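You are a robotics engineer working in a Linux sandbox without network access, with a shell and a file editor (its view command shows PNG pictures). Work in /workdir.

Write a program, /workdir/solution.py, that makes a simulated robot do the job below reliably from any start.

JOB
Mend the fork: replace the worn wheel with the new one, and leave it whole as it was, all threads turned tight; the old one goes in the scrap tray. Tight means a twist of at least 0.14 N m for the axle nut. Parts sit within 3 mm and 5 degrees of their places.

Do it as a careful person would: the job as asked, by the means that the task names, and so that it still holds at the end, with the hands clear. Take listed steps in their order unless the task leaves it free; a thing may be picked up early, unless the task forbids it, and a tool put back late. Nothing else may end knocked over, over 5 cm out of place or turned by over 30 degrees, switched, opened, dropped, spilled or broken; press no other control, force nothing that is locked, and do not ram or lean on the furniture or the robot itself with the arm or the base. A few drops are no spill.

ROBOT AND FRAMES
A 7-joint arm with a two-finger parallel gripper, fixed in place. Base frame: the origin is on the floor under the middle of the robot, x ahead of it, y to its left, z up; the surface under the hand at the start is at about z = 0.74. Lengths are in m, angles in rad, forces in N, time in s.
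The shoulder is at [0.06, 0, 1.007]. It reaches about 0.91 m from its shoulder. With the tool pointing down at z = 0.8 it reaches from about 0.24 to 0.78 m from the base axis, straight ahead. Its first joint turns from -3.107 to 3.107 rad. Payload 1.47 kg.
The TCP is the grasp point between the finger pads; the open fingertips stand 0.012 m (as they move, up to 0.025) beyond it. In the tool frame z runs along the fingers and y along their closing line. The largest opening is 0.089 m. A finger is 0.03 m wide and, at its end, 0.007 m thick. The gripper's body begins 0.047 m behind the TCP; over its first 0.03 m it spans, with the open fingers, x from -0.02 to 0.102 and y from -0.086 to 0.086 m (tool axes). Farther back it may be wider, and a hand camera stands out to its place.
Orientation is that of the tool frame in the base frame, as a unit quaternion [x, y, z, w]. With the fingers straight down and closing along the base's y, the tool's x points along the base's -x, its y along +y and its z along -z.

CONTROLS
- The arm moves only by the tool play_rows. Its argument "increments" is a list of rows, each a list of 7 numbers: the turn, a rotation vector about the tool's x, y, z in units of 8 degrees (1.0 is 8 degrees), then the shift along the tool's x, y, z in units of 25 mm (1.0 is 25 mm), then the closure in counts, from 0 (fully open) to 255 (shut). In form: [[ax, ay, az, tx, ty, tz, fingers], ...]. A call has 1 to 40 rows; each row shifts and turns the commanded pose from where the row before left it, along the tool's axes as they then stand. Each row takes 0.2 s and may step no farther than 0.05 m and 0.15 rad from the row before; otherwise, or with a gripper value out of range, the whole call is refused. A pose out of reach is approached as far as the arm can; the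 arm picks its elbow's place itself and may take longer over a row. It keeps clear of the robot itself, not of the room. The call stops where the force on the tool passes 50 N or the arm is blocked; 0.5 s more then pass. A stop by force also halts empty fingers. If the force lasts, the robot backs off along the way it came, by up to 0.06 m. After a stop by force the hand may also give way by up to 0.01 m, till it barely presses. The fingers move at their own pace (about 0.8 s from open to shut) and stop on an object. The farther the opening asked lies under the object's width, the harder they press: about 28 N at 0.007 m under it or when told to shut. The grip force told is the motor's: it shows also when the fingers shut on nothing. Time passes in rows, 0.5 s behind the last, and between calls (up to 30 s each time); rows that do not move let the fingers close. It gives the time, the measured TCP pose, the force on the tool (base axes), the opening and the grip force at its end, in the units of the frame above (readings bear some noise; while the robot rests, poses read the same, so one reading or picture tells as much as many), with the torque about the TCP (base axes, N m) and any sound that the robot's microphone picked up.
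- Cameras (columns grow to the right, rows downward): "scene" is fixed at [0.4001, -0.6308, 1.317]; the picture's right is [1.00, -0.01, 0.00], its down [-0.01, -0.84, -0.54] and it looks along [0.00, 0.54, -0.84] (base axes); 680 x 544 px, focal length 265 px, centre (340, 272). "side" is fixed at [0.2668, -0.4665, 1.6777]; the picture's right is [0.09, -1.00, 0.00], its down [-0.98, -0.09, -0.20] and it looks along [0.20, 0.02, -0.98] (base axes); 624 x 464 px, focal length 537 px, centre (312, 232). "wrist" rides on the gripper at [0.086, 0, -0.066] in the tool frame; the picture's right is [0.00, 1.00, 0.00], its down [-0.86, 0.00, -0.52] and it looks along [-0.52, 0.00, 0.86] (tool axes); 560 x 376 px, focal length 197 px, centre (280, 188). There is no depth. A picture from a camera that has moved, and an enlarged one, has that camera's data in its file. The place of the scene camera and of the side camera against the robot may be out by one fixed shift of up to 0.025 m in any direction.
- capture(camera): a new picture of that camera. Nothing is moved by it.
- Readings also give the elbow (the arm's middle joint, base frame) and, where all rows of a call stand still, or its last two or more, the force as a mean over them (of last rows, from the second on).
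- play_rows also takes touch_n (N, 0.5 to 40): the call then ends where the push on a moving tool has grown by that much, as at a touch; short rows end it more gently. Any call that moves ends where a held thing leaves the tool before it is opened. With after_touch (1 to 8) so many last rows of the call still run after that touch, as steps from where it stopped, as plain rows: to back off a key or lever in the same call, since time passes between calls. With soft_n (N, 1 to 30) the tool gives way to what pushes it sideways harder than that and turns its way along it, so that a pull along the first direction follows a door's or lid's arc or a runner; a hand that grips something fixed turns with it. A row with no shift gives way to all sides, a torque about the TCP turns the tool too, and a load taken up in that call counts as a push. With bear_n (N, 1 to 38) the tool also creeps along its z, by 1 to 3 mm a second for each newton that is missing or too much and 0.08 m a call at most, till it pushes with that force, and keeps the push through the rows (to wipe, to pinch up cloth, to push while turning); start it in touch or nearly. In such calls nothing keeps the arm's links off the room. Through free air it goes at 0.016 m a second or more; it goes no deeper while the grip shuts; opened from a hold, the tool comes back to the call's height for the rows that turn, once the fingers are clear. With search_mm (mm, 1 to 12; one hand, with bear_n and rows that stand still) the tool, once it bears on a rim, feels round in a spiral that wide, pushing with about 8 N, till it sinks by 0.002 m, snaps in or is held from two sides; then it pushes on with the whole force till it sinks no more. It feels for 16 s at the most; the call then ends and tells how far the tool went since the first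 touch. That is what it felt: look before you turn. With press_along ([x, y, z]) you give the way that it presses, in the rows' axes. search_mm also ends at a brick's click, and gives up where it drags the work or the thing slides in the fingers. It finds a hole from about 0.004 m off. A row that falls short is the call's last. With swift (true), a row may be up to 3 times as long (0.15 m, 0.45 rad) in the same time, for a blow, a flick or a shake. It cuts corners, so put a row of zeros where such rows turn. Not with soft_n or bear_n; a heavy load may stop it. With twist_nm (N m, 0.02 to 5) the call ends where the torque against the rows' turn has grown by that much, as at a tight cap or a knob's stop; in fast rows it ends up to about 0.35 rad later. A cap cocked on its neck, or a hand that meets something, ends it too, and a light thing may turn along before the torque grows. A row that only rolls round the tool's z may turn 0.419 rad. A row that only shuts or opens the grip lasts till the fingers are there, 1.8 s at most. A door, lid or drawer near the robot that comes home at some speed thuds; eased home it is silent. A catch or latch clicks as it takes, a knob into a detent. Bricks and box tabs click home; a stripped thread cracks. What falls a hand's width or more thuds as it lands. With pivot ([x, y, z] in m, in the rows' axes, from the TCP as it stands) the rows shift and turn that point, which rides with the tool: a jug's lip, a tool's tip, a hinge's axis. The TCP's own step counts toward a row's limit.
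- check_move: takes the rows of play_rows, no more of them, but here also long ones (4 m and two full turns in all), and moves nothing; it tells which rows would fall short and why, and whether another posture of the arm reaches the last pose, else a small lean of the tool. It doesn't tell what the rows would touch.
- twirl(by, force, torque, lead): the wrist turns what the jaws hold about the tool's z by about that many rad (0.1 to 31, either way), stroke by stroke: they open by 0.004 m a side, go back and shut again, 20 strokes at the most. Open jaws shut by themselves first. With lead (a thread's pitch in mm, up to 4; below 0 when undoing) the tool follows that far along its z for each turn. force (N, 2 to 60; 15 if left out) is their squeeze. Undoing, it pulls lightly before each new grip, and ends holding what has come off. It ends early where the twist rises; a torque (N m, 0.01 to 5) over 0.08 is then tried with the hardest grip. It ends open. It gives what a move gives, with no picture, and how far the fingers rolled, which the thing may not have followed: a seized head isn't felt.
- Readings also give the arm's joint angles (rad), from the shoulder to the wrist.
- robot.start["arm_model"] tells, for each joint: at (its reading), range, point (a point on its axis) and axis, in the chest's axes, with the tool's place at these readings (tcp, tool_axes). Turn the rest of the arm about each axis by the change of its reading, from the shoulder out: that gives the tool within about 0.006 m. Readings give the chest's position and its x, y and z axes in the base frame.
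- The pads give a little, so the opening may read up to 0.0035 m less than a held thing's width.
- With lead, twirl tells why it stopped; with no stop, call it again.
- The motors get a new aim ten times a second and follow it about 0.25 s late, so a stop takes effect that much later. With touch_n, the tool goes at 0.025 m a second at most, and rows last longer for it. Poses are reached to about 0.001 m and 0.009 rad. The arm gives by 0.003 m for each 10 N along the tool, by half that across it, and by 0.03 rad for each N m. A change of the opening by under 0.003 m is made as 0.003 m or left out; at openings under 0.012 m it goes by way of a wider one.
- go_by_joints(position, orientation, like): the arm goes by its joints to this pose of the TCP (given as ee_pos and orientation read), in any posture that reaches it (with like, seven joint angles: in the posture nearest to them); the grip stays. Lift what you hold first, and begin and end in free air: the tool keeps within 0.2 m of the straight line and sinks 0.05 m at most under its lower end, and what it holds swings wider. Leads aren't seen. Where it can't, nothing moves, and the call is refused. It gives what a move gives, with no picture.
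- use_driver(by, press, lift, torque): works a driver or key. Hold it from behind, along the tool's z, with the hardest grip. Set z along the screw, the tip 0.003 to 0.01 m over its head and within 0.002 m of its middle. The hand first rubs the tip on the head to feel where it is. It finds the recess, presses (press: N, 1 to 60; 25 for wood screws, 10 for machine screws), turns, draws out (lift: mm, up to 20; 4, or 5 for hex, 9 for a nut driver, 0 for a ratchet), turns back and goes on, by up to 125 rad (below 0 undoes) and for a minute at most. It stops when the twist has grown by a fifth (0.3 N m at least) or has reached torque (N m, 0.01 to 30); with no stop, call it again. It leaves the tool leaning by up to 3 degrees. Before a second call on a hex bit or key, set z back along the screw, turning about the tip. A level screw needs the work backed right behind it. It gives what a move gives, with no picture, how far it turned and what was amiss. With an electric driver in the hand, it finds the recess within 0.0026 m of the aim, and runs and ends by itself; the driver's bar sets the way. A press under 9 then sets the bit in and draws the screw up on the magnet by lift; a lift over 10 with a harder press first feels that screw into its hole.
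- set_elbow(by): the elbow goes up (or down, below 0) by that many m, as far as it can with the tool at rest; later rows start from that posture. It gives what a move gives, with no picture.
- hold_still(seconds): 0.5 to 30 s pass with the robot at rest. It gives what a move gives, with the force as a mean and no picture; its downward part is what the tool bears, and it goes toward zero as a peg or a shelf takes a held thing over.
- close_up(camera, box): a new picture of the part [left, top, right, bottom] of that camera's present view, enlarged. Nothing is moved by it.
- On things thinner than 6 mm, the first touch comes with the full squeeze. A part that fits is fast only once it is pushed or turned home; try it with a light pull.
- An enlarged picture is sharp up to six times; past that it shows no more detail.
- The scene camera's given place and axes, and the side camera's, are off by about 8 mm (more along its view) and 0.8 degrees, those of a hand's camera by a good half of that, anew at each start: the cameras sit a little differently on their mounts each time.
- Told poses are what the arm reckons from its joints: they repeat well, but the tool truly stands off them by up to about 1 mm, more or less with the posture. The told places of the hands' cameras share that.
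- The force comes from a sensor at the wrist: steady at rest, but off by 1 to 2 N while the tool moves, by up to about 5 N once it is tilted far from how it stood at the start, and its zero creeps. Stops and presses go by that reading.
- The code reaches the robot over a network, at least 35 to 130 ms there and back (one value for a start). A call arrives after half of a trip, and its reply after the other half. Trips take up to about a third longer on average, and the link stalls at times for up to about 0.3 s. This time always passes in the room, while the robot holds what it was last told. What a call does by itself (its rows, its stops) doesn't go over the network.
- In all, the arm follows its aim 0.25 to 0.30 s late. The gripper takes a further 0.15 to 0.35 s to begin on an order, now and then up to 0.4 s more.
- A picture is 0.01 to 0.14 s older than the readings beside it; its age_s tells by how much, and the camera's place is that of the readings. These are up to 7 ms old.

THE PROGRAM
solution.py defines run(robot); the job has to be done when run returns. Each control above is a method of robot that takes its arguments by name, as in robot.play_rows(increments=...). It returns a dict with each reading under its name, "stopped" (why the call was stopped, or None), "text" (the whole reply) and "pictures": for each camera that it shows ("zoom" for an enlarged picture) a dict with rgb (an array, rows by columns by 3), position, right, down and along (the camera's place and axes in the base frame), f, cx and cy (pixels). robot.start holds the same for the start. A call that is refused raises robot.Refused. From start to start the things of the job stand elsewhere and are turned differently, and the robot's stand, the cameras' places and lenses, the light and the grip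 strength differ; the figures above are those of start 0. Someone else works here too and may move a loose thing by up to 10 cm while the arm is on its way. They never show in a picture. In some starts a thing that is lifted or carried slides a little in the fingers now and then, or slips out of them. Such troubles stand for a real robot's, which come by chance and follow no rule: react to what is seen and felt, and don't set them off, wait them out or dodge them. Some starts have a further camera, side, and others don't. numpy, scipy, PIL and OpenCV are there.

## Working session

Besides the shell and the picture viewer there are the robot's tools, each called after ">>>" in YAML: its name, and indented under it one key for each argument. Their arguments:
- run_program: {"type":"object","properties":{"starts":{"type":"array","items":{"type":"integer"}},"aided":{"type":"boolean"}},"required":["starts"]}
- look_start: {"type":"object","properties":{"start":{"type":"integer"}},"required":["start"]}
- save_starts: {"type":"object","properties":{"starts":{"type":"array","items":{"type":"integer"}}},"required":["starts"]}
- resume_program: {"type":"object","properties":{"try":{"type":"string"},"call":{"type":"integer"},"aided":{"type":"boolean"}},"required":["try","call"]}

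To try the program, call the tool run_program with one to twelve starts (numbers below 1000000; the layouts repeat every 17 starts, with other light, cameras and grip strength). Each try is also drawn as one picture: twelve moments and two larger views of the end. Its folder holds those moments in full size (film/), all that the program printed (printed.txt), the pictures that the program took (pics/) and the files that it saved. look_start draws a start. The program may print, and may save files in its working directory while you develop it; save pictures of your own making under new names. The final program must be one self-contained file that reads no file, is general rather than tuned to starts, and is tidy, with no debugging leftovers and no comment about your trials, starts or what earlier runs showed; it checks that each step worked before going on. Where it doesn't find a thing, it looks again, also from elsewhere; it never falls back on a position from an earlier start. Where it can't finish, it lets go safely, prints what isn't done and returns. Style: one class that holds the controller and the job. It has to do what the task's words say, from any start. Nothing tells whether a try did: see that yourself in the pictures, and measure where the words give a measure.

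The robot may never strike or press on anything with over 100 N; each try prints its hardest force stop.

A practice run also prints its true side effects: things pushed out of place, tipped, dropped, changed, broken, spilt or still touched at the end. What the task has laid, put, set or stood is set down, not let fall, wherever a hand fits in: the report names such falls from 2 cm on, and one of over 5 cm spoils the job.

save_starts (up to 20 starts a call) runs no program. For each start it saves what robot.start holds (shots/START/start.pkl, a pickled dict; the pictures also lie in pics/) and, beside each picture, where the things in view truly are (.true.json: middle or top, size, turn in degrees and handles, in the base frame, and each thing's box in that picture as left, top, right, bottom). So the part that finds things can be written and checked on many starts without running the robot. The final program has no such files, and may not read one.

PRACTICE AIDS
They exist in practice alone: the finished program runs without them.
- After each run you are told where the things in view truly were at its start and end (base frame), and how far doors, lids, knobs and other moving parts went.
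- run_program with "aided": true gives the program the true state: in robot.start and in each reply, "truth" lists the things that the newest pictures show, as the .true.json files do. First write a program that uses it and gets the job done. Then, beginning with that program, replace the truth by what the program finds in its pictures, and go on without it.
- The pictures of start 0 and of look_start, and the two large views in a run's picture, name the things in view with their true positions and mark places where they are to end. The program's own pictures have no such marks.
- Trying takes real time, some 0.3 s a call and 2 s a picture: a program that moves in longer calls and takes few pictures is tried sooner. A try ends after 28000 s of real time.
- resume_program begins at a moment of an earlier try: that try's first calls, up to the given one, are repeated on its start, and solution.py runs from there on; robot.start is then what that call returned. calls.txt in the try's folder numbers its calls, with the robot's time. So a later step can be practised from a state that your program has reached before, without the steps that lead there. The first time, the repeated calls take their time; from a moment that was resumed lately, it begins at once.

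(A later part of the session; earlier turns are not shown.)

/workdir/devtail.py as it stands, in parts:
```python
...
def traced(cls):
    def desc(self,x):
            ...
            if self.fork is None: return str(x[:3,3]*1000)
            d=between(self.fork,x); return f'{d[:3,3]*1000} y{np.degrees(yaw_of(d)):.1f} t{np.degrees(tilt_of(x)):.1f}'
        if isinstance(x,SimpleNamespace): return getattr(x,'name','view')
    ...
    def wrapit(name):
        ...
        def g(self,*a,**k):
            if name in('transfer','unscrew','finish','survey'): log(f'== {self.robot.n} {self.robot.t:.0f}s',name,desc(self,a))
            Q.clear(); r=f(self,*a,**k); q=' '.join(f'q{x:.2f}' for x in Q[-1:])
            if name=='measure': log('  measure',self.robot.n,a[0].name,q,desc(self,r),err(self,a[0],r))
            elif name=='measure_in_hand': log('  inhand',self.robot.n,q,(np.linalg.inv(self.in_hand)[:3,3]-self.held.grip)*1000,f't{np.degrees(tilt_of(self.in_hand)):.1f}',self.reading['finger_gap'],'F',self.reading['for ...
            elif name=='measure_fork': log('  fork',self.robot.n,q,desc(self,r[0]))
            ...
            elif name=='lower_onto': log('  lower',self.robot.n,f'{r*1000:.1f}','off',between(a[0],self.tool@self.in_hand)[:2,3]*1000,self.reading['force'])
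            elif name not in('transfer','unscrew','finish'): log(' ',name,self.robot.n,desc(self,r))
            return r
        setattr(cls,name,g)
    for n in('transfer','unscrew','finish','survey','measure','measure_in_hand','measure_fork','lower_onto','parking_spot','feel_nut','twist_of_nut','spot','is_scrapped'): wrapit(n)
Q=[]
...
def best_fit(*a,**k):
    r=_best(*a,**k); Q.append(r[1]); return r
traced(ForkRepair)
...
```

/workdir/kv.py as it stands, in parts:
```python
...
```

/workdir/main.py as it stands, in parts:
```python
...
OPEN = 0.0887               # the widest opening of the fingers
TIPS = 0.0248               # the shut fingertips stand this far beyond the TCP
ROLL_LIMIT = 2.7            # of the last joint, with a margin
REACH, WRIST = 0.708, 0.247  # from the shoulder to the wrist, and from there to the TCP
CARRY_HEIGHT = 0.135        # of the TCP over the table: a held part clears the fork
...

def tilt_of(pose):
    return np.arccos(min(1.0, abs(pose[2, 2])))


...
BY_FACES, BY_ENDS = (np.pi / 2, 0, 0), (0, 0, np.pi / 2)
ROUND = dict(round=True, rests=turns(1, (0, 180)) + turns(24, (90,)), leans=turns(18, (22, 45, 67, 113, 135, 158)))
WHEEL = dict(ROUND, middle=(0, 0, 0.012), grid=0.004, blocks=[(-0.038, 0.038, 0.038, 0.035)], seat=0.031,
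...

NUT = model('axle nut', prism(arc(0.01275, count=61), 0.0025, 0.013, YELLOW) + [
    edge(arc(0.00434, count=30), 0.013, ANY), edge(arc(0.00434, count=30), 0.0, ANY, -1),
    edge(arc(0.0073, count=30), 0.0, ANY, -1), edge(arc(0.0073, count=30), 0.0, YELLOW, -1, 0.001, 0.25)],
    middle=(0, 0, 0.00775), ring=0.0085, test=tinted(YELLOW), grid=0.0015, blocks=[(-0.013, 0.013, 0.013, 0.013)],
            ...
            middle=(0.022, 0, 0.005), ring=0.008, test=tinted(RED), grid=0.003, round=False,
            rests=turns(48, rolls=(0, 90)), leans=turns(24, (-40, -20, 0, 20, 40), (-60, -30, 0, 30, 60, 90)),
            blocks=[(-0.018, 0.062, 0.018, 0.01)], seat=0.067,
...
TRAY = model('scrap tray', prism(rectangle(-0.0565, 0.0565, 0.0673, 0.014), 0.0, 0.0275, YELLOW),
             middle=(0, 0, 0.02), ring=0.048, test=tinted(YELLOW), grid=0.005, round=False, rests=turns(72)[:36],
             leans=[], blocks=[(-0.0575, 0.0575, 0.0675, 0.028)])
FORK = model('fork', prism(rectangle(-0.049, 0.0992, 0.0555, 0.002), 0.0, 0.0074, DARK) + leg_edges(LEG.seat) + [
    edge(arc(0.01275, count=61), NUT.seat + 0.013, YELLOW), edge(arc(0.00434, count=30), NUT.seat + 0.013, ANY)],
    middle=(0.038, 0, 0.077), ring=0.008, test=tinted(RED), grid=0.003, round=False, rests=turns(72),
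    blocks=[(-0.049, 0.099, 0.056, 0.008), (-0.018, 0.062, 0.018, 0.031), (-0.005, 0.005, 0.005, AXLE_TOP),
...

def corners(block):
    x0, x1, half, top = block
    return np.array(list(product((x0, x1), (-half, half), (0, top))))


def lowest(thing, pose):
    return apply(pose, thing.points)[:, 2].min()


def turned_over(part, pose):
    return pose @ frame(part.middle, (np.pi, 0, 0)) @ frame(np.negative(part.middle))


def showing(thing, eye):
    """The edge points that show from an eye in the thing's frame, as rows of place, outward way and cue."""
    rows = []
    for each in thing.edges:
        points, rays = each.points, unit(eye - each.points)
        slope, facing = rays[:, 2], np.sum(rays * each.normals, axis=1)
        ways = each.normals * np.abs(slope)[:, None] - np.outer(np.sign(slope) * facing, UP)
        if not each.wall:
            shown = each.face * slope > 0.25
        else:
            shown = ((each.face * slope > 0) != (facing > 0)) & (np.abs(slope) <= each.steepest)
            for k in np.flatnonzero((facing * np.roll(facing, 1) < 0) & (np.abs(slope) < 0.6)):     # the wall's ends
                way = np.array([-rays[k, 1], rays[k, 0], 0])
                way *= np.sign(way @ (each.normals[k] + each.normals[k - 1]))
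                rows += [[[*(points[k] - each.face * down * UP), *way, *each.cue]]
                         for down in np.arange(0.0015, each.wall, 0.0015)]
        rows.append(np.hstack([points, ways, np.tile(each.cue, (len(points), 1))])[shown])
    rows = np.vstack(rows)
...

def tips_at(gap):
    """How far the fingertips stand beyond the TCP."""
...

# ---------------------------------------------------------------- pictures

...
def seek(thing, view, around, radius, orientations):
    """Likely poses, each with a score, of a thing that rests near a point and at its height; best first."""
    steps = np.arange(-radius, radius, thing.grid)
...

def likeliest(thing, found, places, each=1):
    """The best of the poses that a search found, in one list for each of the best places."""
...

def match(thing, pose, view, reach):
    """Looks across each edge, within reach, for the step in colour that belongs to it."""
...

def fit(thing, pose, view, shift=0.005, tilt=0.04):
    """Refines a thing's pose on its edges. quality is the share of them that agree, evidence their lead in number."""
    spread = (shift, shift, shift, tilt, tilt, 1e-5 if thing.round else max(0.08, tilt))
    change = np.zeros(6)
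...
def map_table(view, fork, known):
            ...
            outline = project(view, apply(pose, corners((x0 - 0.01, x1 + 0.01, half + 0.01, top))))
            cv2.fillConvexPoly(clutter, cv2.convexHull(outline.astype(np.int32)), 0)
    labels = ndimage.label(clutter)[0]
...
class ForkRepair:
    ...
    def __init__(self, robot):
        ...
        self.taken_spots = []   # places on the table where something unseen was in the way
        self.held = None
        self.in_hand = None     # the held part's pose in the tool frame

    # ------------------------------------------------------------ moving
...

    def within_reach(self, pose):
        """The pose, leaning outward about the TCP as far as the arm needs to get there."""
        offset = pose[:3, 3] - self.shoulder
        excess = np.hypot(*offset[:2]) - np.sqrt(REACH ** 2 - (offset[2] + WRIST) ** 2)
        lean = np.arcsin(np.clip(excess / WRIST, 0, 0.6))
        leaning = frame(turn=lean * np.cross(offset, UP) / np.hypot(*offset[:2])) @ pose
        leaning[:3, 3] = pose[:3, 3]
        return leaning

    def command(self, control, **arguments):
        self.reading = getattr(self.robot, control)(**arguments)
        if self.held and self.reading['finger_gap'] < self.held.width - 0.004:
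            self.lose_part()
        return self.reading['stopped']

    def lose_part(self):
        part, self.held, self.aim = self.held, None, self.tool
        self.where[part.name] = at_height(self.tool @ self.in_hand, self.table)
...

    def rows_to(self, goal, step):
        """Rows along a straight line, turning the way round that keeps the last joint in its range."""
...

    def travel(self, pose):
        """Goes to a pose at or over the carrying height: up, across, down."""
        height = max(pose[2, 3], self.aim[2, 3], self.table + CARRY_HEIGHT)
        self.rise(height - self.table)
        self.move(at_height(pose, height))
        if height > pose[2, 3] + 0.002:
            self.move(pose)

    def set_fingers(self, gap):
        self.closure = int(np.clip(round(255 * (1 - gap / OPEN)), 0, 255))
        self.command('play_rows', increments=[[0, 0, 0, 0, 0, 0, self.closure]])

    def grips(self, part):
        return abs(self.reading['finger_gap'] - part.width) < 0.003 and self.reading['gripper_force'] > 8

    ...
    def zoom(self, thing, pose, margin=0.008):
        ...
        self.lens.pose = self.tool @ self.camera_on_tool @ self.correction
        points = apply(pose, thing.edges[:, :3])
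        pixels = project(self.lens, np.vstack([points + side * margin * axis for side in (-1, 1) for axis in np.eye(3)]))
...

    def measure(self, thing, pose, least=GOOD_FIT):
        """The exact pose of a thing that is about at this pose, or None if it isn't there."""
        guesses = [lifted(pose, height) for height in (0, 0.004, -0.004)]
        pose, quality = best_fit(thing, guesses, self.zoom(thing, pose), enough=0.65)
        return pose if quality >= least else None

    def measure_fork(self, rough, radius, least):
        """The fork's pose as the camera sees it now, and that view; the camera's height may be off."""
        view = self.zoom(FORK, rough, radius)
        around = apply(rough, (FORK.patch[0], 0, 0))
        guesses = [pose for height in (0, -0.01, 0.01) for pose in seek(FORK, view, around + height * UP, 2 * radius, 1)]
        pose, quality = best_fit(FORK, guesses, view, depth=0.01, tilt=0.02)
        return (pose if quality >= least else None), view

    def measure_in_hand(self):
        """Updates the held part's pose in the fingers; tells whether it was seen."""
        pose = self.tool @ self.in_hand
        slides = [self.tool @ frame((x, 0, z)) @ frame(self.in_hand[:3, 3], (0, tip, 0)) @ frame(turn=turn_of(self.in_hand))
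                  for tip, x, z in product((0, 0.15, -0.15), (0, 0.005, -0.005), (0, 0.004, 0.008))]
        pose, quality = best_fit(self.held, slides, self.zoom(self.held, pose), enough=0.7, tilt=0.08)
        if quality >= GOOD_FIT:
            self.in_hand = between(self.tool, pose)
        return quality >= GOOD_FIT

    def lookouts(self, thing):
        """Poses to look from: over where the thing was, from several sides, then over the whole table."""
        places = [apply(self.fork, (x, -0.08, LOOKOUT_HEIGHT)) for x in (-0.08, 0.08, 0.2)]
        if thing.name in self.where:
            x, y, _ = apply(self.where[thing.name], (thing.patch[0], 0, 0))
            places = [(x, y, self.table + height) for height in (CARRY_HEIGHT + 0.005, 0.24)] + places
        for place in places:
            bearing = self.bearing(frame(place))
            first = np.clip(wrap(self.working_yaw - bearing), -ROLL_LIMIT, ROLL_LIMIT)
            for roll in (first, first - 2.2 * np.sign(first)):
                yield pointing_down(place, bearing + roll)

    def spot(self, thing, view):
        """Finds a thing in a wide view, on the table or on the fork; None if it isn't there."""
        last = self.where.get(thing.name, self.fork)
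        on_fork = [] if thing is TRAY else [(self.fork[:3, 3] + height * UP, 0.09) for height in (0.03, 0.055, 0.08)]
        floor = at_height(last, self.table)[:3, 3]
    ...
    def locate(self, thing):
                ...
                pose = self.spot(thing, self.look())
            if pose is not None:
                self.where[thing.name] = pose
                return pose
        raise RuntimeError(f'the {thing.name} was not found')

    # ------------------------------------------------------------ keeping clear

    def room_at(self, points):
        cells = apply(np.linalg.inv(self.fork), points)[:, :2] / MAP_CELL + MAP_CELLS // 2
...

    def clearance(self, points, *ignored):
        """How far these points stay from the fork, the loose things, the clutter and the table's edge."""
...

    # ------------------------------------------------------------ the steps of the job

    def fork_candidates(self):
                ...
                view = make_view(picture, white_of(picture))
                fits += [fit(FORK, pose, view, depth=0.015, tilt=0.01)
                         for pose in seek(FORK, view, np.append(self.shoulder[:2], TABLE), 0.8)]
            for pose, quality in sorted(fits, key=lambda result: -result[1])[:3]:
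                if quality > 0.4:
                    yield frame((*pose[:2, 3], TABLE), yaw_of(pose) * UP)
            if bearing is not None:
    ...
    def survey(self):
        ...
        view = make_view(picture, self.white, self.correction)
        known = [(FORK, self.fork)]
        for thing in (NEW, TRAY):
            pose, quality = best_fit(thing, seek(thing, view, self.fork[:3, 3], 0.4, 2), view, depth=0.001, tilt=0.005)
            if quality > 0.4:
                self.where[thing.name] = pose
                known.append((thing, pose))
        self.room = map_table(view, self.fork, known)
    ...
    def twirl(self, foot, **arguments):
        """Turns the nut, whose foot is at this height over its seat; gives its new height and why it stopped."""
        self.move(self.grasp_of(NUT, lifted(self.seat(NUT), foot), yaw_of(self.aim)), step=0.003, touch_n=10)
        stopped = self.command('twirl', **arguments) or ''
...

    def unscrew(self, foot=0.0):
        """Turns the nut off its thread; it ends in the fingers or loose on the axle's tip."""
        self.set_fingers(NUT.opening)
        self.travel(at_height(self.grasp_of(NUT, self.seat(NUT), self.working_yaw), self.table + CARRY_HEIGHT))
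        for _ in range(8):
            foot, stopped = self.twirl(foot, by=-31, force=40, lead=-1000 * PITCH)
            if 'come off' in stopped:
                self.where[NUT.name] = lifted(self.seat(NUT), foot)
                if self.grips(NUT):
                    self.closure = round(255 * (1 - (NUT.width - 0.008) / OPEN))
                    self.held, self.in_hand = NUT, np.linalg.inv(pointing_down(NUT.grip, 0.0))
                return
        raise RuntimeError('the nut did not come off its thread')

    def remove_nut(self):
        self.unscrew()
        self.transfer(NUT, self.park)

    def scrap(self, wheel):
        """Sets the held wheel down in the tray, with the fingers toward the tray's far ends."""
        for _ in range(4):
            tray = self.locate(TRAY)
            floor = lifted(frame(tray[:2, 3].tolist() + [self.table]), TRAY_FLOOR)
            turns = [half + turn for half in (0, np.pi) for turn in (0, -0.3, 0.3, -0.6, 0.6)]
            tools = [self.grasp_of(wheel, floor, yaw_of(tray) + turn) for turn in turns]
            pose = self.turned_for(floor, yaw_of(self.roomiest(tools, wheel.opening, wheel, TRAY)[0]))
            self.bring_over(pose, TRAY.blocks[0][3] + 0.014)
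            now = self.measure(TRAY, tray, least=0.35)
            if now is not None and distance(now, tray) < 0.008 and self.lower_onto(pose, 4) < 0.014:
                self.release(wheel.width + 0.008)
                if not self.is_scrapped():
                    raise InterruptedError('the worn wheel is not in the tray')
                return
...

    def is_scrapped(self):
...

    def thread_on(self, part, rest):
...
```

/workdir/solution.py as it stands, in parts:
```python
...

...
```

View /workdir/my/m2.png

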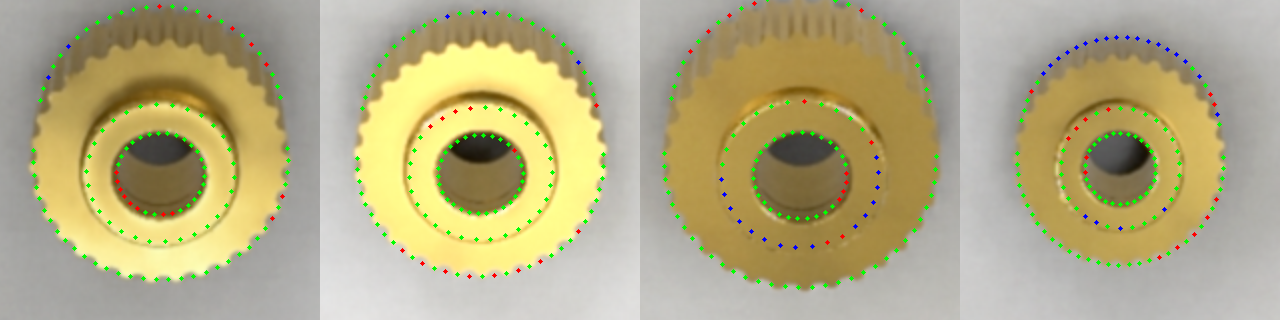

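```bash
cd /workdir && python - <<'E'
src=open('main.py').read()
def rep(a,b,n=1):
    global src
    assert src.count(a)>=1,a
    src=src.replace(a,b) if n==0 else src.replace(a,b,n)
def between(a,b,new):
    global src
    i=src.index(a); k=src.index(b,i)
    src=src[:i]+new+src[k:]
rep('''TIPS = 0.0248               # the shut fingertips stand this far beyond the TCP
''','''TIPS = 0.0248               # the shut fingertips stand this far beyond the TCP
LEANS = np.radians([(-40, -22, 0), (40, 66, 0)])    # the limits about the tool's axes, low over the table
''')
rep('''def tilt_of(pose):
    return np.arccos(min(1.0, abs(pose[2, 2])))
''','''def tilt_of(pose, up=1):
    """How far the pose's z leans from straight up, or with up = -1 from straight down."""
    return np.arccos(np.clip(up * pose[2, 2], -1, 1))


def angle(first, second):
    return np.linalg.norm(turn_of(between(first, second)))
''')
rep('''prism(arc(0.01275, count=61), 0.0025, 0.013, YELLOW) + [
    edge(arc(0.00434, count=30), 0.013, ANY), edge(arc(0.00434, count=30), 0.0, ANY, -1),
    edge(arc(0.0073, count=30), 0.0, ANY, -1), edge(arc(0.0073, count=30), 0.0, YELLOW, -1, 0.001, 0.25)],''',
'''prism(arc(0.01275, count=61), 0.0028, 0.013, YELLOW) + [
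    edge(arc(0.00434, count=30), 0.013, ANY), edge(arc(0.0046, count=30), 0.0, ANY, -1),
    edge(arc(0.0078, count=30), 0.0, ANY, -1), edge(arc(0.0078, count=30), 0.0, YELLOW, -1, 0.001, 0.25)],''')
between('def corners(block)','def showing','''def corners(block):
    x0, x1, half, top = block
    return np.array(list(product((x0, x1), (-half, half), (0, top))))


def middle_of(thing, pose):
    return apply(pose, thing.middle)


def lowest(thing, pose):
    return apply(pose, thing.points)[:, 2].min()


def turned_over(part, pose):
    return pose @ frame(part.middle, (np.pi, 0, 0)) @ frame(np.negative(part.middle))


def gap_to(thing, pose, points):
    """How far these points stay from a thing's bulk. Heights are known well, so room over it counts fivefold."""
    points, gaps = apply(np.linalg.inv(pose), points), []
    for x0, x1, half, top in thing.blocks:
        corner = half * thing.round
        outside = np.abs(points[:, :2] - ((x0 + x1) / 2, 0)) - ((x1 - x0) / 2, half) + corner
        beside = np.linalg.norm(np.maximum(outside, 0), axis=1) + np.minimum(outside.max(axis=1), 0) - corner
        beside = np.maximum(beside, -beside - 0.008) if thing is TRAY else beside       # the tray is only walls
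        gaps.append(np.maximum(beside, 5 * (points[:, 2] - top)).min())
    return min(gaps)


''')
between('def tips_at(gap)','# ---------------------------------------------------------------- pictures','''# ---------------------------------------------------------------- the hand

def tips_at(gap):
    """How far the fingertips stand beyond the TCP."""
    return 0.0254 - 2.75 * (gap - 0.02) ** 2


def opening_for(width):
    return min(OPEN, width + 0.021)


def hand_points(width):
    """Points, in the tool frame, under the gripper's body and on fingers that open round a thing this wide."""
    half, tips = opening_for(width) / 2, tips_at(width)
    sections = ((width / 2, tips), (half + 0.007, tips), (half + 0.014, 0.0), (half + 0.03, -0.025))
    fingers = [(x, side * y, z) for x, side, (y, z) in product((-0.015, 0, 0.015), (-1, 1), sections)]
    return np.array(fingers + list(product(np.linspace(-0.02, 0.11, 12), np.linspace(-0.086, 0.086, 15), [-0.047])))


def usual_grasp(part, pose, yaw):
    """The tool's pose, at this yaw, for holding a level part in the usual way."""
    centre, _, width = part.pinches[0]
    return pointing_down(apply(pose, centre) + (tips_at(width) - min(DEEPEST, centre[2] - SHY)) * UP, yaw)


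def grasps(part, pose):
    """Each way to grip a part from above, as the tool's pose and the width; the fingertips stay over its foot."""
    spins = np.arctan2(pose[2, 1], pose[2, 0]) + np.arange(12) * np.pi / 12 if part.round else [0.0]
    ways = Rotation.from_euler('YZ', list(product(np.arange(32) * np.pi / 16, (0, np.pi)))).as_rotvec()
    for (centre, closing, width), spin in product(part.pinches, spins):
        pinch = pose @ frame(centre, spin * UP) @ frame(turn=closing)
        for tool in (pinch @ frame(turn=way) for way in ways):
            drop = np.abs(tool[2, :2]) @ (0.015, opening_for(width) / 2)
            depth = min(DEEPEST, tool[2, 3] - drop - SHY - lowest(part, pose))
            if tilt_of(tool, -1) < 0.45 and depth > -0.001:
                yield tool @ frame((0, 0, depth - tips_at(width))), width


def levelling(in_hand):
    """The lean of a tool that points down which brings the held part most nearly upright."""
    axis = np.cross(in_hand[:3, 2], -UP)
    return frame(turn=np.clip(unit(axis) * tilt_of(in_hand, -1), *LEANS))


''')
rep('''ROLL_LIMIT =''','''DEEPEST, SHY = 0.008, 0.002  # the fingertips pass a grip's centre by at most, and a part's foot by at least this
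ROLL_LIMIT =''')
between('def likeliest(','def match(','''def likeliest(thing, found, view, places, each=1):
    """The best of the poses that a search found: some unlike ones for each of the best places in the picture."""
    groups, axes = [], [2] if thing.round else [0, 2]
    for score, pose in sorted(found, key=lambda result: -result[0])[:400]:
        offset = middle_of(thing, pose) - view.pose[:3, 3]
        group = next((poses for ray, poses in groups if np.linalg.norm(np.cross(offset, ray)) < 0.03), [])
        alike = any(distance(pose, other) < 0.02 and np.abs(pose - other)[:3, axes].max() < 0.45 for other in group)
        if score > 0.25 and len(group) < each and not alike:
            if not group:
                groups.append((unit(offset), group))
            group.append(pose)
    return [poses for _, poses in groups[:places]]


''')
rep('''    """Likely poses, each with a score, of a thing that rests near a point and at its height; best first."""''','''    """Likely poses, each with a score, of a thing that lies near a point and at its height."""''')
rep("clutter, cv2.convexHull","clutter, cv2.convexHull")

# ---- controller
rep('''        self.held = None
        self.in_hand = None     # the held part's pose in the tool frame
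''','''        self.fallen = None      # the part that may lie any way up
        self.held = None
        self.in_hand = None     # the held part's pose in the tool frame
        self.width = None       # of the fingers on it
''')
between('    def within_reach','    def rows_to','''    def within_reach(self, pose):
        """The pose, leaning outward about the TCP as far as the arm needs to get there."""
        wrist = apply(pose, (0, 0, -WRIST)) - self.shoulder
        excess = np.hypot(*wrist[:2]) - np.sqrt(REACH ** 2 - wrist[2] ** 2)
        leaning = frame(turn=np.arcsin(np.clip(excess / WRIST, 0, 0.6)) * unit(np.cross(wrist, UP))) @ pose
        leaning[:3, 3] = pose[:3, 3]
        return leaning

    def command(self, control, **arguments):
        self.reading = getattr(self.robot, control)(**arguments)
        if self.held and self.reading['finger_gap'] < self.width - 0.004:
            self.fallen, self.held, self.aim = self.held, None, self.tool
            self.where[self.fallen.name] = self.tool @ self.in_hand
            raise InterruptedError(f'the {self.fallen.name} slipped out of the fingers')
        return self.reading['stopped']

''')
between('    def travel(','    def set_fingers','''    def travel(self, pose):
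        """Goes to a pose at or over the carrying height: up, across with no strong lean, and down."""
        height = max(pose[2, 3], self.aim[2, 3], self.table + CARRY_HEIGHT)
        self.rise(height - self.table)
        for end in (self.aim, pose):
            if tilt_of(end, -1) > 0.6:
                self.move(pointing_down((*end[:2, 3], height), yaw_of(end)))
        self.move(at_height(pose, height))
        if height > pose[2, 3] + 0.002:
            self.move(pose)

''')
rep('''    def grips(self, part):
        return abs(self.reading['finger_gap'] - part.width) < 0.003''','''    def grips(self, width):
        return abs(self.reading['finger_gap'] - width) < 0.003''')
rep("points = apply(pose, thing.edges[:, :3])","points = apply(pose, thing.points)")
between('    def measure(self','    def room_at','''    def measure(self, thing, pose, least=GOOD_FIT):
        """The exact pose of a thing that is about at this pose, or None if it isn't there."""
        view = self.zoom(thing, pose)
        best = best_fit(thing, [lifted(pose, height) for height in (0, 0.004, -0.004)], view, enough=0.8)
        best = best_fit(thing, [best.pose], view)
        if best.quality < least:
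            return None
        self.where[thing.name] = self.settled(thing, best.pose)
        return self.where[thing.name]

    def settled(self, thing, pose):
        """A measured pose without its noise: flat or on edge if it nearly is, and not under the table."""
        tilt = tilt_of(pose)
        error = tilt - np.pi / 2 * round(tilt / (np.pi / 2))
        if abs(error) < 0.05 + 0.15 * np.sin(tilt):
            middle = middle_of(thing, pose)
            pose = frame(middle, error * unit(np.cross(pose[:3, 2], UP))) @ frame(-middle) @ pose
        return lifted(pose, max(0.0, self.table - lowest(thing, pose)))

    def measure_fork(self, rough, radius, least):
        """The fork's pose as the camera sees it now, and that view; the camera's height may be off."""
        view = self.zoom(FORK, rough, radius)
        around = apply(rough, (FORK.middle[0], 0, 0))
        searches = [seek(FORK, view, around + height * UP, 2 * radius, FORK.rests) for height in (0, -0.01, 0.01)]
        guesses = [poses[0] for found in searches for poses in likeliest(FORK, found, view, 1)]
        best = best_fit(FORK, guesses, view, depth=0.01, tilt=0.02)
        return (best.pose if best.quality >= least else None), view

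    def measure_in_hand(self):
        """Updates the held part's pose in the fingers; tells whether it was seen."""
        middle = middle_of(self.held, self.in_hand)
        slides = [self.tool @ frame(middle + (x, 0, z), (0, tip, 0)) @ frame(-middle) @ self.in_hand
                  for tip, x, z in product((0, 0.15, -0.15), (0, 0.005, -0.005), (0, 0.004, 0.008))]
        best = best_fit(self.held, slides, self.zoom(self.held, slides[0]), enough=0.7, tilt=0.08)
        if best.quality >= GOOD_FIT:
            self.in_hand = between(self.tool, best.pose)
        return best.quality >= GOOD_FIT

    def lookouts(self, thing):
        """Poses to look from: over where the thing was, from several sides, then over the whole table."""
        places = [apply(self.fork, (x, -0.08, LOOKOUT_HEIGHT)) for x in (-0.08, 0.08, 0.2)]
        if thing.name in self.where:
            x, y, _ = middle_of(thing, self.where[thing.name])
            places = [(x, y, self.table + height) for height in (CARRY_HEIGHT + 0.005, 0.2)] + places
        for place in places:
            bearing = self.bearing(frame(place))
            first = np.clip(wrap(self.working_yaw - bearing), -ROLL_LIMIT, ROLL_LIMIT)
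            for roll in (first, first - 2.1 * np.sign(first), -2.1 * np.sign(first)):
                yield pointing_down(place, bearing + roll)

    def spot(self, thing, view):
        """Finds a thing in a wide view: at rest on the table, or any way up on or against the fork or the tray."""
        last = self.where.get(thing.name, self.fork)
        found = seek(thing, view, np.append(middle_of(thing, last)[:2], self.table), 0.3, thing.rests)
        if thing is self.fallen:
            spaces = [(apply(self.fork, (0.02, 0, height)), 0.12 - 0.4 * height) for height in (0.0, 0.031, 0.067)]
            for around, radius in spaces + [(self.where[TRAY.name][:3, 3], 0.11)] * (thing is OLD):
                found += seek(thing, view, around, radius, thing.rests)
                found += [(score - 0.1, pose) for score, pose in seek(thing, view, around, radius, thing.leans)]
        found = [(score, pose) for score, pose in found if thing is TRAY or self.room_at(pose[None, :3, 3])[0] > -0.03]
        best = SimpleNamespace(quality=0.0, evidence=-np.inf)
        for guesses in likeliest(thing, found, view, 4, 12 if thing is self.fallen else 2):
            close = self.zoom(thing, guesses[0], 0.015)
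            fits = [fit(thing, guess, close, 0.01, 0.2 if thing is self.fallen else 0.02) for guess in guesses]
            if thing is self.fallen and thing.round:
                fits += [fit(thing, turned_over(thing, each.pose), close) for each in fits if each.quality > 0.45]
            fits = [each for each in fits if lowest(thing, each.pose) > self.table - 0.006]
            best = max([best] + fits, key=lambda result: result.evidence)
            if best.quality > 0.75:
                break
        if best.quality >= GOOD_FIT:
            return self.measure(thing, best.pose)

    def locate(self, thing):
        """Finds a loose thing, looking from one place after another."""
        for lookout in self.lookouts(thing):
            self.travel(lookout)
            known = thing.name in self.where and thing is not self.fallen
            pose = self.measure(thing, self.where[thing.name]) if known else None
            if pose is None:
                pose = self.spot(thing, self.look())
            if pose is not None:
                return pose
        raise RuntimeError(f'the {thing.name} was not found')

    # ------------------------------------------------------------ keeping clear

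''')
between('    def clearance(','    # ------------------------------------------------------------ the steps','''    def clearance(self, points, part):
        """How far these points stay from the fork, the loose things but this part, clutter and the table's edge."""
        obstacles = [(thing, self.where[thing.name]) for thing in (NUT, LEG, NEW, OLD, TRAY)
                     if thing.name in self.where and thing is not part]
        obstacles += [(FORK, self.fork)] + [(NEW, spot) for spot in self.taken_spots]
        heights = points[:, 2] - self.table
        return min(np.min(self.room_at(points) + 0.6 * heights), *(gap_to(*each, points) for each in obstacles))

    def comfort(self, tool, width, part):
        """How well the hand can take up this pose: above all room round it, then reach, then little turning."""
        reached = self.within_reach(tool)
        points = apply(reached, hand_points(width))
        if abs(self.roll(tool)) > ROLL_LIMIT or points[:, 2].min() < self.table - 0.002:
            return -np.inf
        room = self.clearance(points, part)
        return (min(room, 0.02) + 3 * min(room - 0.004, 0) - 0.05 * angle(tool, reached)
                - 0.002 * abs(wrap(yaw_of(tool) - self.working_yaw)))

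    # ------------------------------------------------------------ handling parts

    def seat(self, part):
        return lifted(self.fork, part.seat)

    def choose_grasp(self, part, pose, failed):
        """The best grasp unlike those that failed: one that holds the part square, or can turn it upright."""
        if np.linalg.norm(between(self.fork, pose)[:2, 3]) < 0.003 and tilt_of(pose) < 0.1 and part.round:
            return usual_grasp(part, pose, self.working_yaw), part.pinches[0][2]

        def merit(grasp):
            tool, width = grasp
            in_hand = between(tool, pose)
            awry = tilt_of(in_hand, -1) + 1.5 * tilt_of(levelling(in_hand) @ in_hand, -1)
            awry += (width != part.pinches[0][2]) + 3 * sum(angle(tool, other) < 0.35 for other in failed)
            return self.comfort(tool, width, part) - 0.02 * awry

        return max(grasps(part, pose), key=merit, default=(usual_grasp(part, pose, self.working_yaw), part.pinches[0][2]))

    def approach(self, part, pose, hold, width):
        """Brings the open fingers round a part; gives the part's pose, or None if it has moved or is blocked."""
        self.set_fingers(opening_for(width))
        clear = tips_at(opening_for(width)) + 0.008 - apply(np.linalg.inv(hold), part.points)[:, 2].min()
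        over = pose @ hold @ frame((0, 0, -clear))
        self.travel(at_height(over, max(over[2, 3], self.table + CARRY_HEIGHT)))
        for back in (clear, 0.0):
            tool = pose @ hold @ frame((0, 0, -back))
            self.move(tool, step=0.005, touch_n=5)
            expected, pose = pose, self.measure(part, pose, least=0.45)
            if pose is None or np.linalg.norm(middle_of(part, pose) - middle_of(part, expected)) > 0.005:
                return None
        return pose if distance(self.tool, tool) < 0.003 else None

    def take(self, part):
        """Grips a part wherever it lies and lifts it."""
        failed = []
        for _ in range(8):
            pose = self.locate(part)
            tool, width = self.choose_grasp(part, pose, failed)
            pose = self.approach(part, pose, between(pose, tool), width)
            if pose is not None:
                self.set_fingers(width - 0.008)
                if self.grips(width):
                    self.held, self.in_hand, self.width, self.fallen = part, between(self.tool, pose), width, None
                    return self.lift(part)
                self.set_fingers(opening_for(width))
                self.fallen = part
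            failed.append(tool)
            self.back_out()
        raise RuntimeError(f'the {part.name} could not be gripped')

    def lift(self, part):
        start = self.aim
        self.measure_in_hand()
        height = max(self.table + self.carry_height(), start[2, 3] + 0.02)
        if not self.move(at_height(start, height), step=0.005, touch_n=15):
            self.move(start, step=0.003, touch_n=6)
            self.release()
            raise InterruptedError(f'the {part.name} does not come free')

    def holds_square(self):
        """Whether the held part sits in the fingers in the usual way."""
        pose = self.tool @ self.in_hand
        usual = usual_grasp(self.held, np.eye(4), 0.0)
        return (self.width == self.held.pinches[0][2] and tilt_of(self.in_hand, -1) < 0.1
                and distance(pose @ usual, self.tool) < 0.008)

    def carry_height(self):
        return CARRY_HEIGHT + (0.0 if self.holds_square() else 0.035)

    def holding_at(self, pose):
        """The tool's pose that puts the held part at this pose."""
        return pose @ np.linalg.inv(self.in_hand)

    def turned_for(self, pose, yaw):
        """A pose for a round part that lets the hand keep this yaw."""
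        return pose @ frame(turn=(yaw - yaw_of(self.holding_at(pose))) * UP)

    def foot_over(self, pose):
        return (self.tool @ self.in_hand)[2, 3] - pose[2, 3]

    def bring_over(self, pose, height):
        """Brings the held part over a pose; tells whether it hangs there free and well seen."""
        self.travel(at_height(self.holding_at(pose), self.table + self.carry_height()))
        self.measure_in_hand()
        free = self.move(lifted(self.holding_at(pose), height), step=0.005, touch_n=5)
        return self.measure_in_hand() and free

    def lower_onto(self, pose, force):
        """Lowers the held part till it bears; gives how high over the pose it then is (endless if it met nothing)."""
        if self.move(lifted(self.holding_at(pose), -0.008), step=0.002, touch_n=force):
            return np.inf
        return self.foot_over(pose)

    def back_out(self):
        """Draws the open fingers back the way they point, and up."""
        if tilt_of(self.aim, -1) > 0.2:
            self.move(lifted(self.aim @ frame((0, 0, -0.035)), 0.01), step=0.005)
        self.rise()

    def release(self, gap=None):
        part, self.held = self.held, None
        self.where[part.name] = self.tool @ self.in_hand
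        if tilt_of(self.where[part.name]) > 0.15:
            self.fallen = part
        self.set_fingers(gap or opening_for(self.width))
        self.back_out()

    def parking_pose(self):
        """A pose for the held part on a bare place near the fork, as nearly upright as the hand can bring it."""
        part, lean = self.held, levelling(self.in_hand)
        outline = apply(self.in_hand, corners(part.blocks[0]))
        points = np.vstack([hand_points(self.width), apply(self.in_hand, part.points)])
        height = np.max(apply(lean, points)[:, 2])

        def merit(tool):
            room = self.clearance(apply(tool, outline) * (1, 1, 0) + self.table * UP, part) - 0.025
            value = self.comfort(tool, self.width, part) + 4 * min(room, 0) + min(room, 0.02) - 0.04 * distance(tool, self.fork)
            if tilt_of(lean) > 0.45:        # the hand lies toward the table's front, and aslant to the forearm
                aslant = abs(wrap(np.arctan2(tool[1, 2], tool[0, 2]) - self.bearing(tool)))
                value += 0.1 * tool[:3, 2] @ self.fork[:3, 1] - 0.01 * abs(self.roll(tool)) - (not 0.5 < aslant < 1.6)
            return value - tilt_of(self.within_reach(pointing_down(tool[:3, 3] + 0.11 * UP, 0.0)), -1)

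        places = apply(self.fork, list(product(np.arange(-0.2, 0.24, 0.015), np.arange(-0.15, 0.06, 0.015), [height])))
        yaws = self.working_yaw + (np.arange(12) * np.pi / 6 if tilt_of(lean) > 0.45 else np.zeros(1))
        return max((pointing_down(place, yaw) @ lean for place, yaw in product(places, yaws)), key=merit) @ self.in_hand

    def park(self, part):
        """Sets the held part down on the table; one that isn't held square is turned toward upright on the way."""
        for _ in range(3):
            pose = self.parking_pose()
            self.bring_over(pose, 0.012)
            if self.foot_over(pose) < 0.018 and self.lower_onto(pose, 3) < 0.005:
                if tilt_of(self.aim, -1) > 0.45:
                    self.move(lifted(self.aim, 0.001 - min(0.0, self.foot_over(pose))), step=0.002)
                return self.release()
            self.taken_spots.append(frame(np.append(middle_of(part, pose)[:2], self.table)))
        raise RuntimeError(f'no place was found to set the {part.name} down')

    def transfer(self, part, put):
        """Takes a part and puts it somewhere, anew after each mishap."""
        for _ in range(12):
            try:
                if not self.held:
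                    self.take(part)
                if self.holds_square():
                    return put(part)
                self.park(part)
            except InterruptedError as mishap:
                print(f'Trying again: {mishap}.')
        raise RuntimeError(f'the {part.name} could not be put in its place')

''')
rep('''                fits += [fit(FORK, pose, view, depth=0.015, tilt=0.01)
                         for pose in seek(FORK, view, np.append(self.shoulder[:2], TABLE), 0.8)]
            for pose, quality in sorted(fits, key=lambda result: -result[1])[:3]:
                if quality > 0.4:
                    yield frame((*pose[:2, 3], TABLE), yaw_of(pose) * UP)''','''                found = seek(FORK, view, np.append(self.shoulder[:2], TABLE), 0.8, FORK.rests)
                fits += [fit(FORK, poses[0], view, depth=0.015, tilt=0.01) for poses in likeliest(FORK, found, view, 3)]
            for best in sorted(fits, key=lambda result: -result.quality)[:3]:
                if best.quality > 0.4:
                    yield frame((*best.pose[:2, 3], TABLE), yaw_of(best.pose) * UP)''')
rep('''            pose, quality = best_fit(thing, seek(thing, view, self.fork[:3, 3], 0.4, 2), view, depth=0.001, tilt=0.005)
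            if quality > 0.4:
                self.where[thing.name] = pose
                known.append((thing, pose))''','''            found = seek(thing, view, self.fork[:3, 3], 0.4, thing.flat)
            guesses = [poses[0] for poses in likeliest(thing, found, view, 2)]
            best = best_fit(thing, guesses, view, depth=0.001, tilt=0.005)
            if best.quality > 0.4:
                self.where[thing.name] = best.pose
                known.append((thing, best.pose))''')
rep("known = [(FORK, self.fork)]","known = [(FORK, self.fork), (OLD, self.seat(OLD)), (NUT, self.seat(NUT))]")
rep('''def fit(thing, pose, view, shift=0.005, tilt=0.04):''','''def fit(thing, pose, view, depth=0.004, tilt=0.04):''')
rep("spread = (shift, shift, shift, tilt,","spread = (max(0.005, depth), max(0.005, depth), depth, tilt,")
# flat / sides / leans
rep("ROUND = dict(round=True, rests=turns(1, (0, 180)) + turns(24, (90,)), leans=","ROUND = dict(round=True, flat=turns(1), tipped=turns(1, (180,)) + turns(24, (90,)),\n             leaning=")
rep("rests=turns(48, rolls=(0, 90)), leans=turns(24,","flat=turns(48), tipped=turns(48, rolls=(90,)), leaning=turns(24,")
rep("rests=turns(72)[:36],\n             leans=[], blocks","flat=turns(72)[:36],\n             blocks")
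rep("round=False, rests=turns(72),","round=False, flat=turns(72),")
rep("FORK.rests","FORK.flat",0)
rep('''        found = seek(thing, view, np.append(middle_of(thing, last)[:2], self.table), 0.3, thing.rests)
        if thing is self.fallen:
''','''        rests = thing.flat + (thing.tipped if thing is self.fallen else [])
        found = seek(thing, view, np.append(middle_of(thing, last)[:2], self.table), 0.3, rests)
        if thing is self.fallen:
''')
rep("seek(thing, view, around, radius, thing.rests)","seek(thing, view, around, radius, rests)")
rep("seek(thing, view, around, radius, thing.leans)","seek(thing, view, around, radius, thing.leaning)")
rep('''            if pose is not None:
                return pose
        raise RuntimeError(f'the {thing.name} was not found')''','''            if pose is not None:
                return pose
            if thing is not TRAY:
                self.fallen = thing
        raise RuntimeError(f'the {thing.name} was not found')''')
# nut steps
rep("self.move(self.grasp_of(NUT, lifted(self.seat(NUT), foot), yaw_of(self.aim))","self.move(usual_grasp(NUT, lifted(self.seat(NUT), foot), yaw_of(self.aim))")
between('    def unscrew(','    def thread_on','''    def unscrew(self, foot=0.0):
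        """Turns the nut off its thread; it ends in the fingers or loose on the axle's tip."""
        width = NUT.pinches[0][2]
        self.set_fingers(opening_for(width))
        self.travel(at_height(usual_grasp(NUT, self.seat(NUT), self.working_yaw), self.table + CARRY_HEIGHT))
        for _ in range(10):
            foot, stopped = self.twirl(foot, by=-31, force=40, lead=-1000 * PITCH)
            if 'come off' in stopped or 'nothing' in stopped:
                self.where[NUT.name] = lifted(self.seat(NUT), foot)
                if self.grips(width):
                    self.closure = round(255 * (1 - (width - 0.008) / OPEN))
                    self.held, self.in_hand, self.width = NUT, np.linalg.inv(usual_grasp(NUT, np.eye(4), 0.0)), width
                return
        raise RuntimeError('the nut did not come off its thread')

    def remove_nut(self):
        self.unscrew()
        self.transfer(NUT, self.park)

    def scrap(self, wheel):
        """Sets the held wheel down in the tray, with the fingers toward the tray's far ends."""
        for _ in range(4):
            tray = self.locate(TRAY)
            floor = frame((*tray[:2, 3], self.table + TRAY_FLOOR))
            tools = [usual_grasp(wheel, floor, yaw_of(tray) + turn) for turn in np.arange(24) * np.pi / 12]
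            pose = self.turned_for(floor, yaw_of(max(tools, key=lambda tool: self.comfort(tool, self.width, wheel))))
            self.bring_over(pose, TRAY.blocks[0][3] + 0.014)
            now = self.measure(TRAY, tray, least=0.35)
            if now is not None and distance(now, tray) < 0.008 and self.lower_onto(pose, 4) < 0.014:
                self.release(self.width + 0.008)
                if not self.is_scrapped():
                    raise InterruptedError('the worn wheel is not in the tray')
                return
        raise RuntimeError('the worn wheel could not be set down in the tray')

    def is_scrapped(self):
        wheel = between(self.locate(TRAY), self.locate(OLD))
        return bool(np.all(np.abs(middle_of(OLD, wheel)[:2]) < (0.03, 0.04)) and lowest(OLD, wheel) < 0.012)

''')
rep('''            seen = self.bring_over(pose, hover)
            slid = np.linalg.norm(np.linalg.inv(self.in_hand)[:3, 3] - part.grip)
            if not seen or tilt_of(self.in_hand) > 0.1 or slid > 0.008:
                break''','''            if not (self.bring_over(pose, hover) and self.holds_square()):
                break''')
rep("or np.linalg.norm(turn_of(between(pose, self.seat(part)))) > 0.06:","or angle(pose, self.seat(part)) > 0.06:")
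rep("self.set_fingers(NUT.opening)\n        self.aim = self.tool","self.set_fingers(opening_for(self.width))\n        self.aim = self.tool")
rep('''            if stopped and self.twist_of_nut() >= TIGHT:''','''            if 'nothing' in stopped:
                self.fallen = nut
                raise InterruptedError('the nut fell off the axle')
            if stopped and self.twist_of_nut() >= TIGHT:''')
rep("self.move(at_height(self.aim, self.table + self.held.grip[2] - 0.005), step=0.003, touch_n=3)","self.move(at_height(self.aim, self.table), step=0.003, touch_n=3)")
open('main.py','w').write(src)

d=open('devtail.py').read()
d=d.replace("(np.linalg.inv(self.in_hand)[:3,3]-self.held.grip)*1000,f't{np.degrees(tilt_of(self.in_hand)):.1f}'","between(usual_grasp(self.held,np.eye(4),0.0),np.linalg.inv(self.in_hand))[:3,3]*1000,f't{np.degrees(tilt_of(self.in_hand,-1)):.1f}'")
d=d.replace("'parking_spot'","'parking_pose','choose_grasp'").replace("Q.append(r[1])","Q.append(r.quality)")
d=d.replace("t{np.degrees(tilt_of(x)):.1f}'","t{np.degrees(tilt_of(x)):.1f}'")
d=d.replace("            elif name not in('transfer','unscrew','finish'): log(' ',name,self.robot.n,desc(self,r))","            elif name not in('transfer','unscrew','finish'): log(' ',name,self.robot.n,desc(self,r),f'cpu{time.process_time()-t0:.1f}')").replace("Q.clear(); r=f","t0=time.process_time(); Q.clear(); r=f")
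open('devtail.py','w').write(d)
E
python -m pyflakes main.py 2>&1 | head; python -c "import main"; cat t4.py | head -30
cat > t8.py <<'E'
from kv import *
import main as M, time, json, pickle
for s in range(17):
    d=pickle.load(open(f'shots/{s}/start.pkl','rb'))
    T={t['name']:t for t in json.load(open(glob.glob(f'shots/{s}/pics/*scene*.true.json')[0]))['things'] if 'centre' in t}
    j=M.ForkRepair(SimpleNamespace(start=d)); t0=time.process_time(); p=next(j.fork_candidates())
    print(s,np.round((p[:2,3]-T['axle nut']['centre'][:2])*1000),round(np.degrees(M.yaw_of(p))-T['red fork leg']['yaw'],1),round(time.process_time()-t0,1),end=' | ')
E
OMP_NUM_THREADS=1 python t8.py
```

```text
python3.13: No module named pyflakes
from dat import *
from main import *
CAL=pickle.load(open('my/cal.pkl','rb'))
np.set_printoptions(precision=2,suppress=True,linewidth=200)
ims=[]
for r in RUNS:
    o=get(r,'over')[0]; W=white_of(o); T=o['truth']; J0=frame([*T['axle nut']['centre'][:2],.74],np.radians(T['red fork leg']['yaw'])*UP)
    vs=[];ps=[];qs=[]
    for d in get(r,'cal'):
        v=make_view(d,W); around=apply(J0,(0.038,0,0))
        P,q=best_fit(FORK,[p for h in(0,-.01,.01) for p in seek(FORK,v,around+h*UP,0.024,1)],v,depth=.01,tilt=.02); vs.append(v); ps.append(P); qs.append(q)
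    C,J,ag=calibrate(vs,ps)
    h=.74-J[2,3]; C[:3,3]+=h*UP@vs[0].told[:3,:3]; J=lifted(J,h)
    C0,J1=CAL[r]
    print(r,W,np.array(qs),round(ag,2),'h',round(h*1000,1),'dJ',between(J0,J)[:2,3]*1000,'dC',between(C0,C)[:3,3]*1000,np.degrees(turn_of(C)))
    v=make_view(o,W,C); known=[(FORK,J)]
    for t in(NEW,TRAY):
        P,q=best_fit(t,seek(t,v,J[:3,3],.4,2),v,depth=.001,tilt=.005)
        e=np.linalg.norm(P[:2,3]-T[t.name]['centre'][:2])
        if e>.006 or q<.5: print('    ',t.name,round(q,2),round(e,3))
        if q>.4: known.append((t,P))
    m=map_table(v,J,known)
    steps=(np.arange(MAP_CELLS)-MAP_CELLS//2)*MAP_CELL
    g=apply(J,np.stack(np.meshgrid(steps,steps,[0.],indexing='ij'),-1)[:,:,0]); im=np.nan_to_num(colours(v,project(v,g)))*170
    im[m<0]=im[m<0]*.6+[90,0,60]; ims.append(np.clip(im,0,255).astype(np.uint8))
sheet('t',ims,7,RUNS)
0 [ 6. 21.] 0.7 4.5 | 1 [3. 0.] 0.2 4.7 | 2 [-1.  3.] 0.1 4.8 | 3 [-11. -12.] 0.3 3.8 | 4 [16. -1.] -0.0 4.0 | 5 [ -4. -19.] -0.0 3.7 | 6 [11. -5.] -0.1 3.7 | 7 [ -1. -12.] -0.2 4.6 | 8 [ 0. -4.] -0.7 4.0 | 9 [1. 9.] 0.3 4.4 | 10 [ 8. 11.] 0.5 5.2 | 11 [13.  7.] -0.2 3.5 | 12 [-10.   0.] -0.2 4.0 | 13 [ 23. -10.] 0.3 3.4 | 14 [-3. -4.] -0.6 5.0 | 15 [-7.  9.] -0.1 5.5 | 16 [-8. 14.] -0.3 7.0 | 
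```

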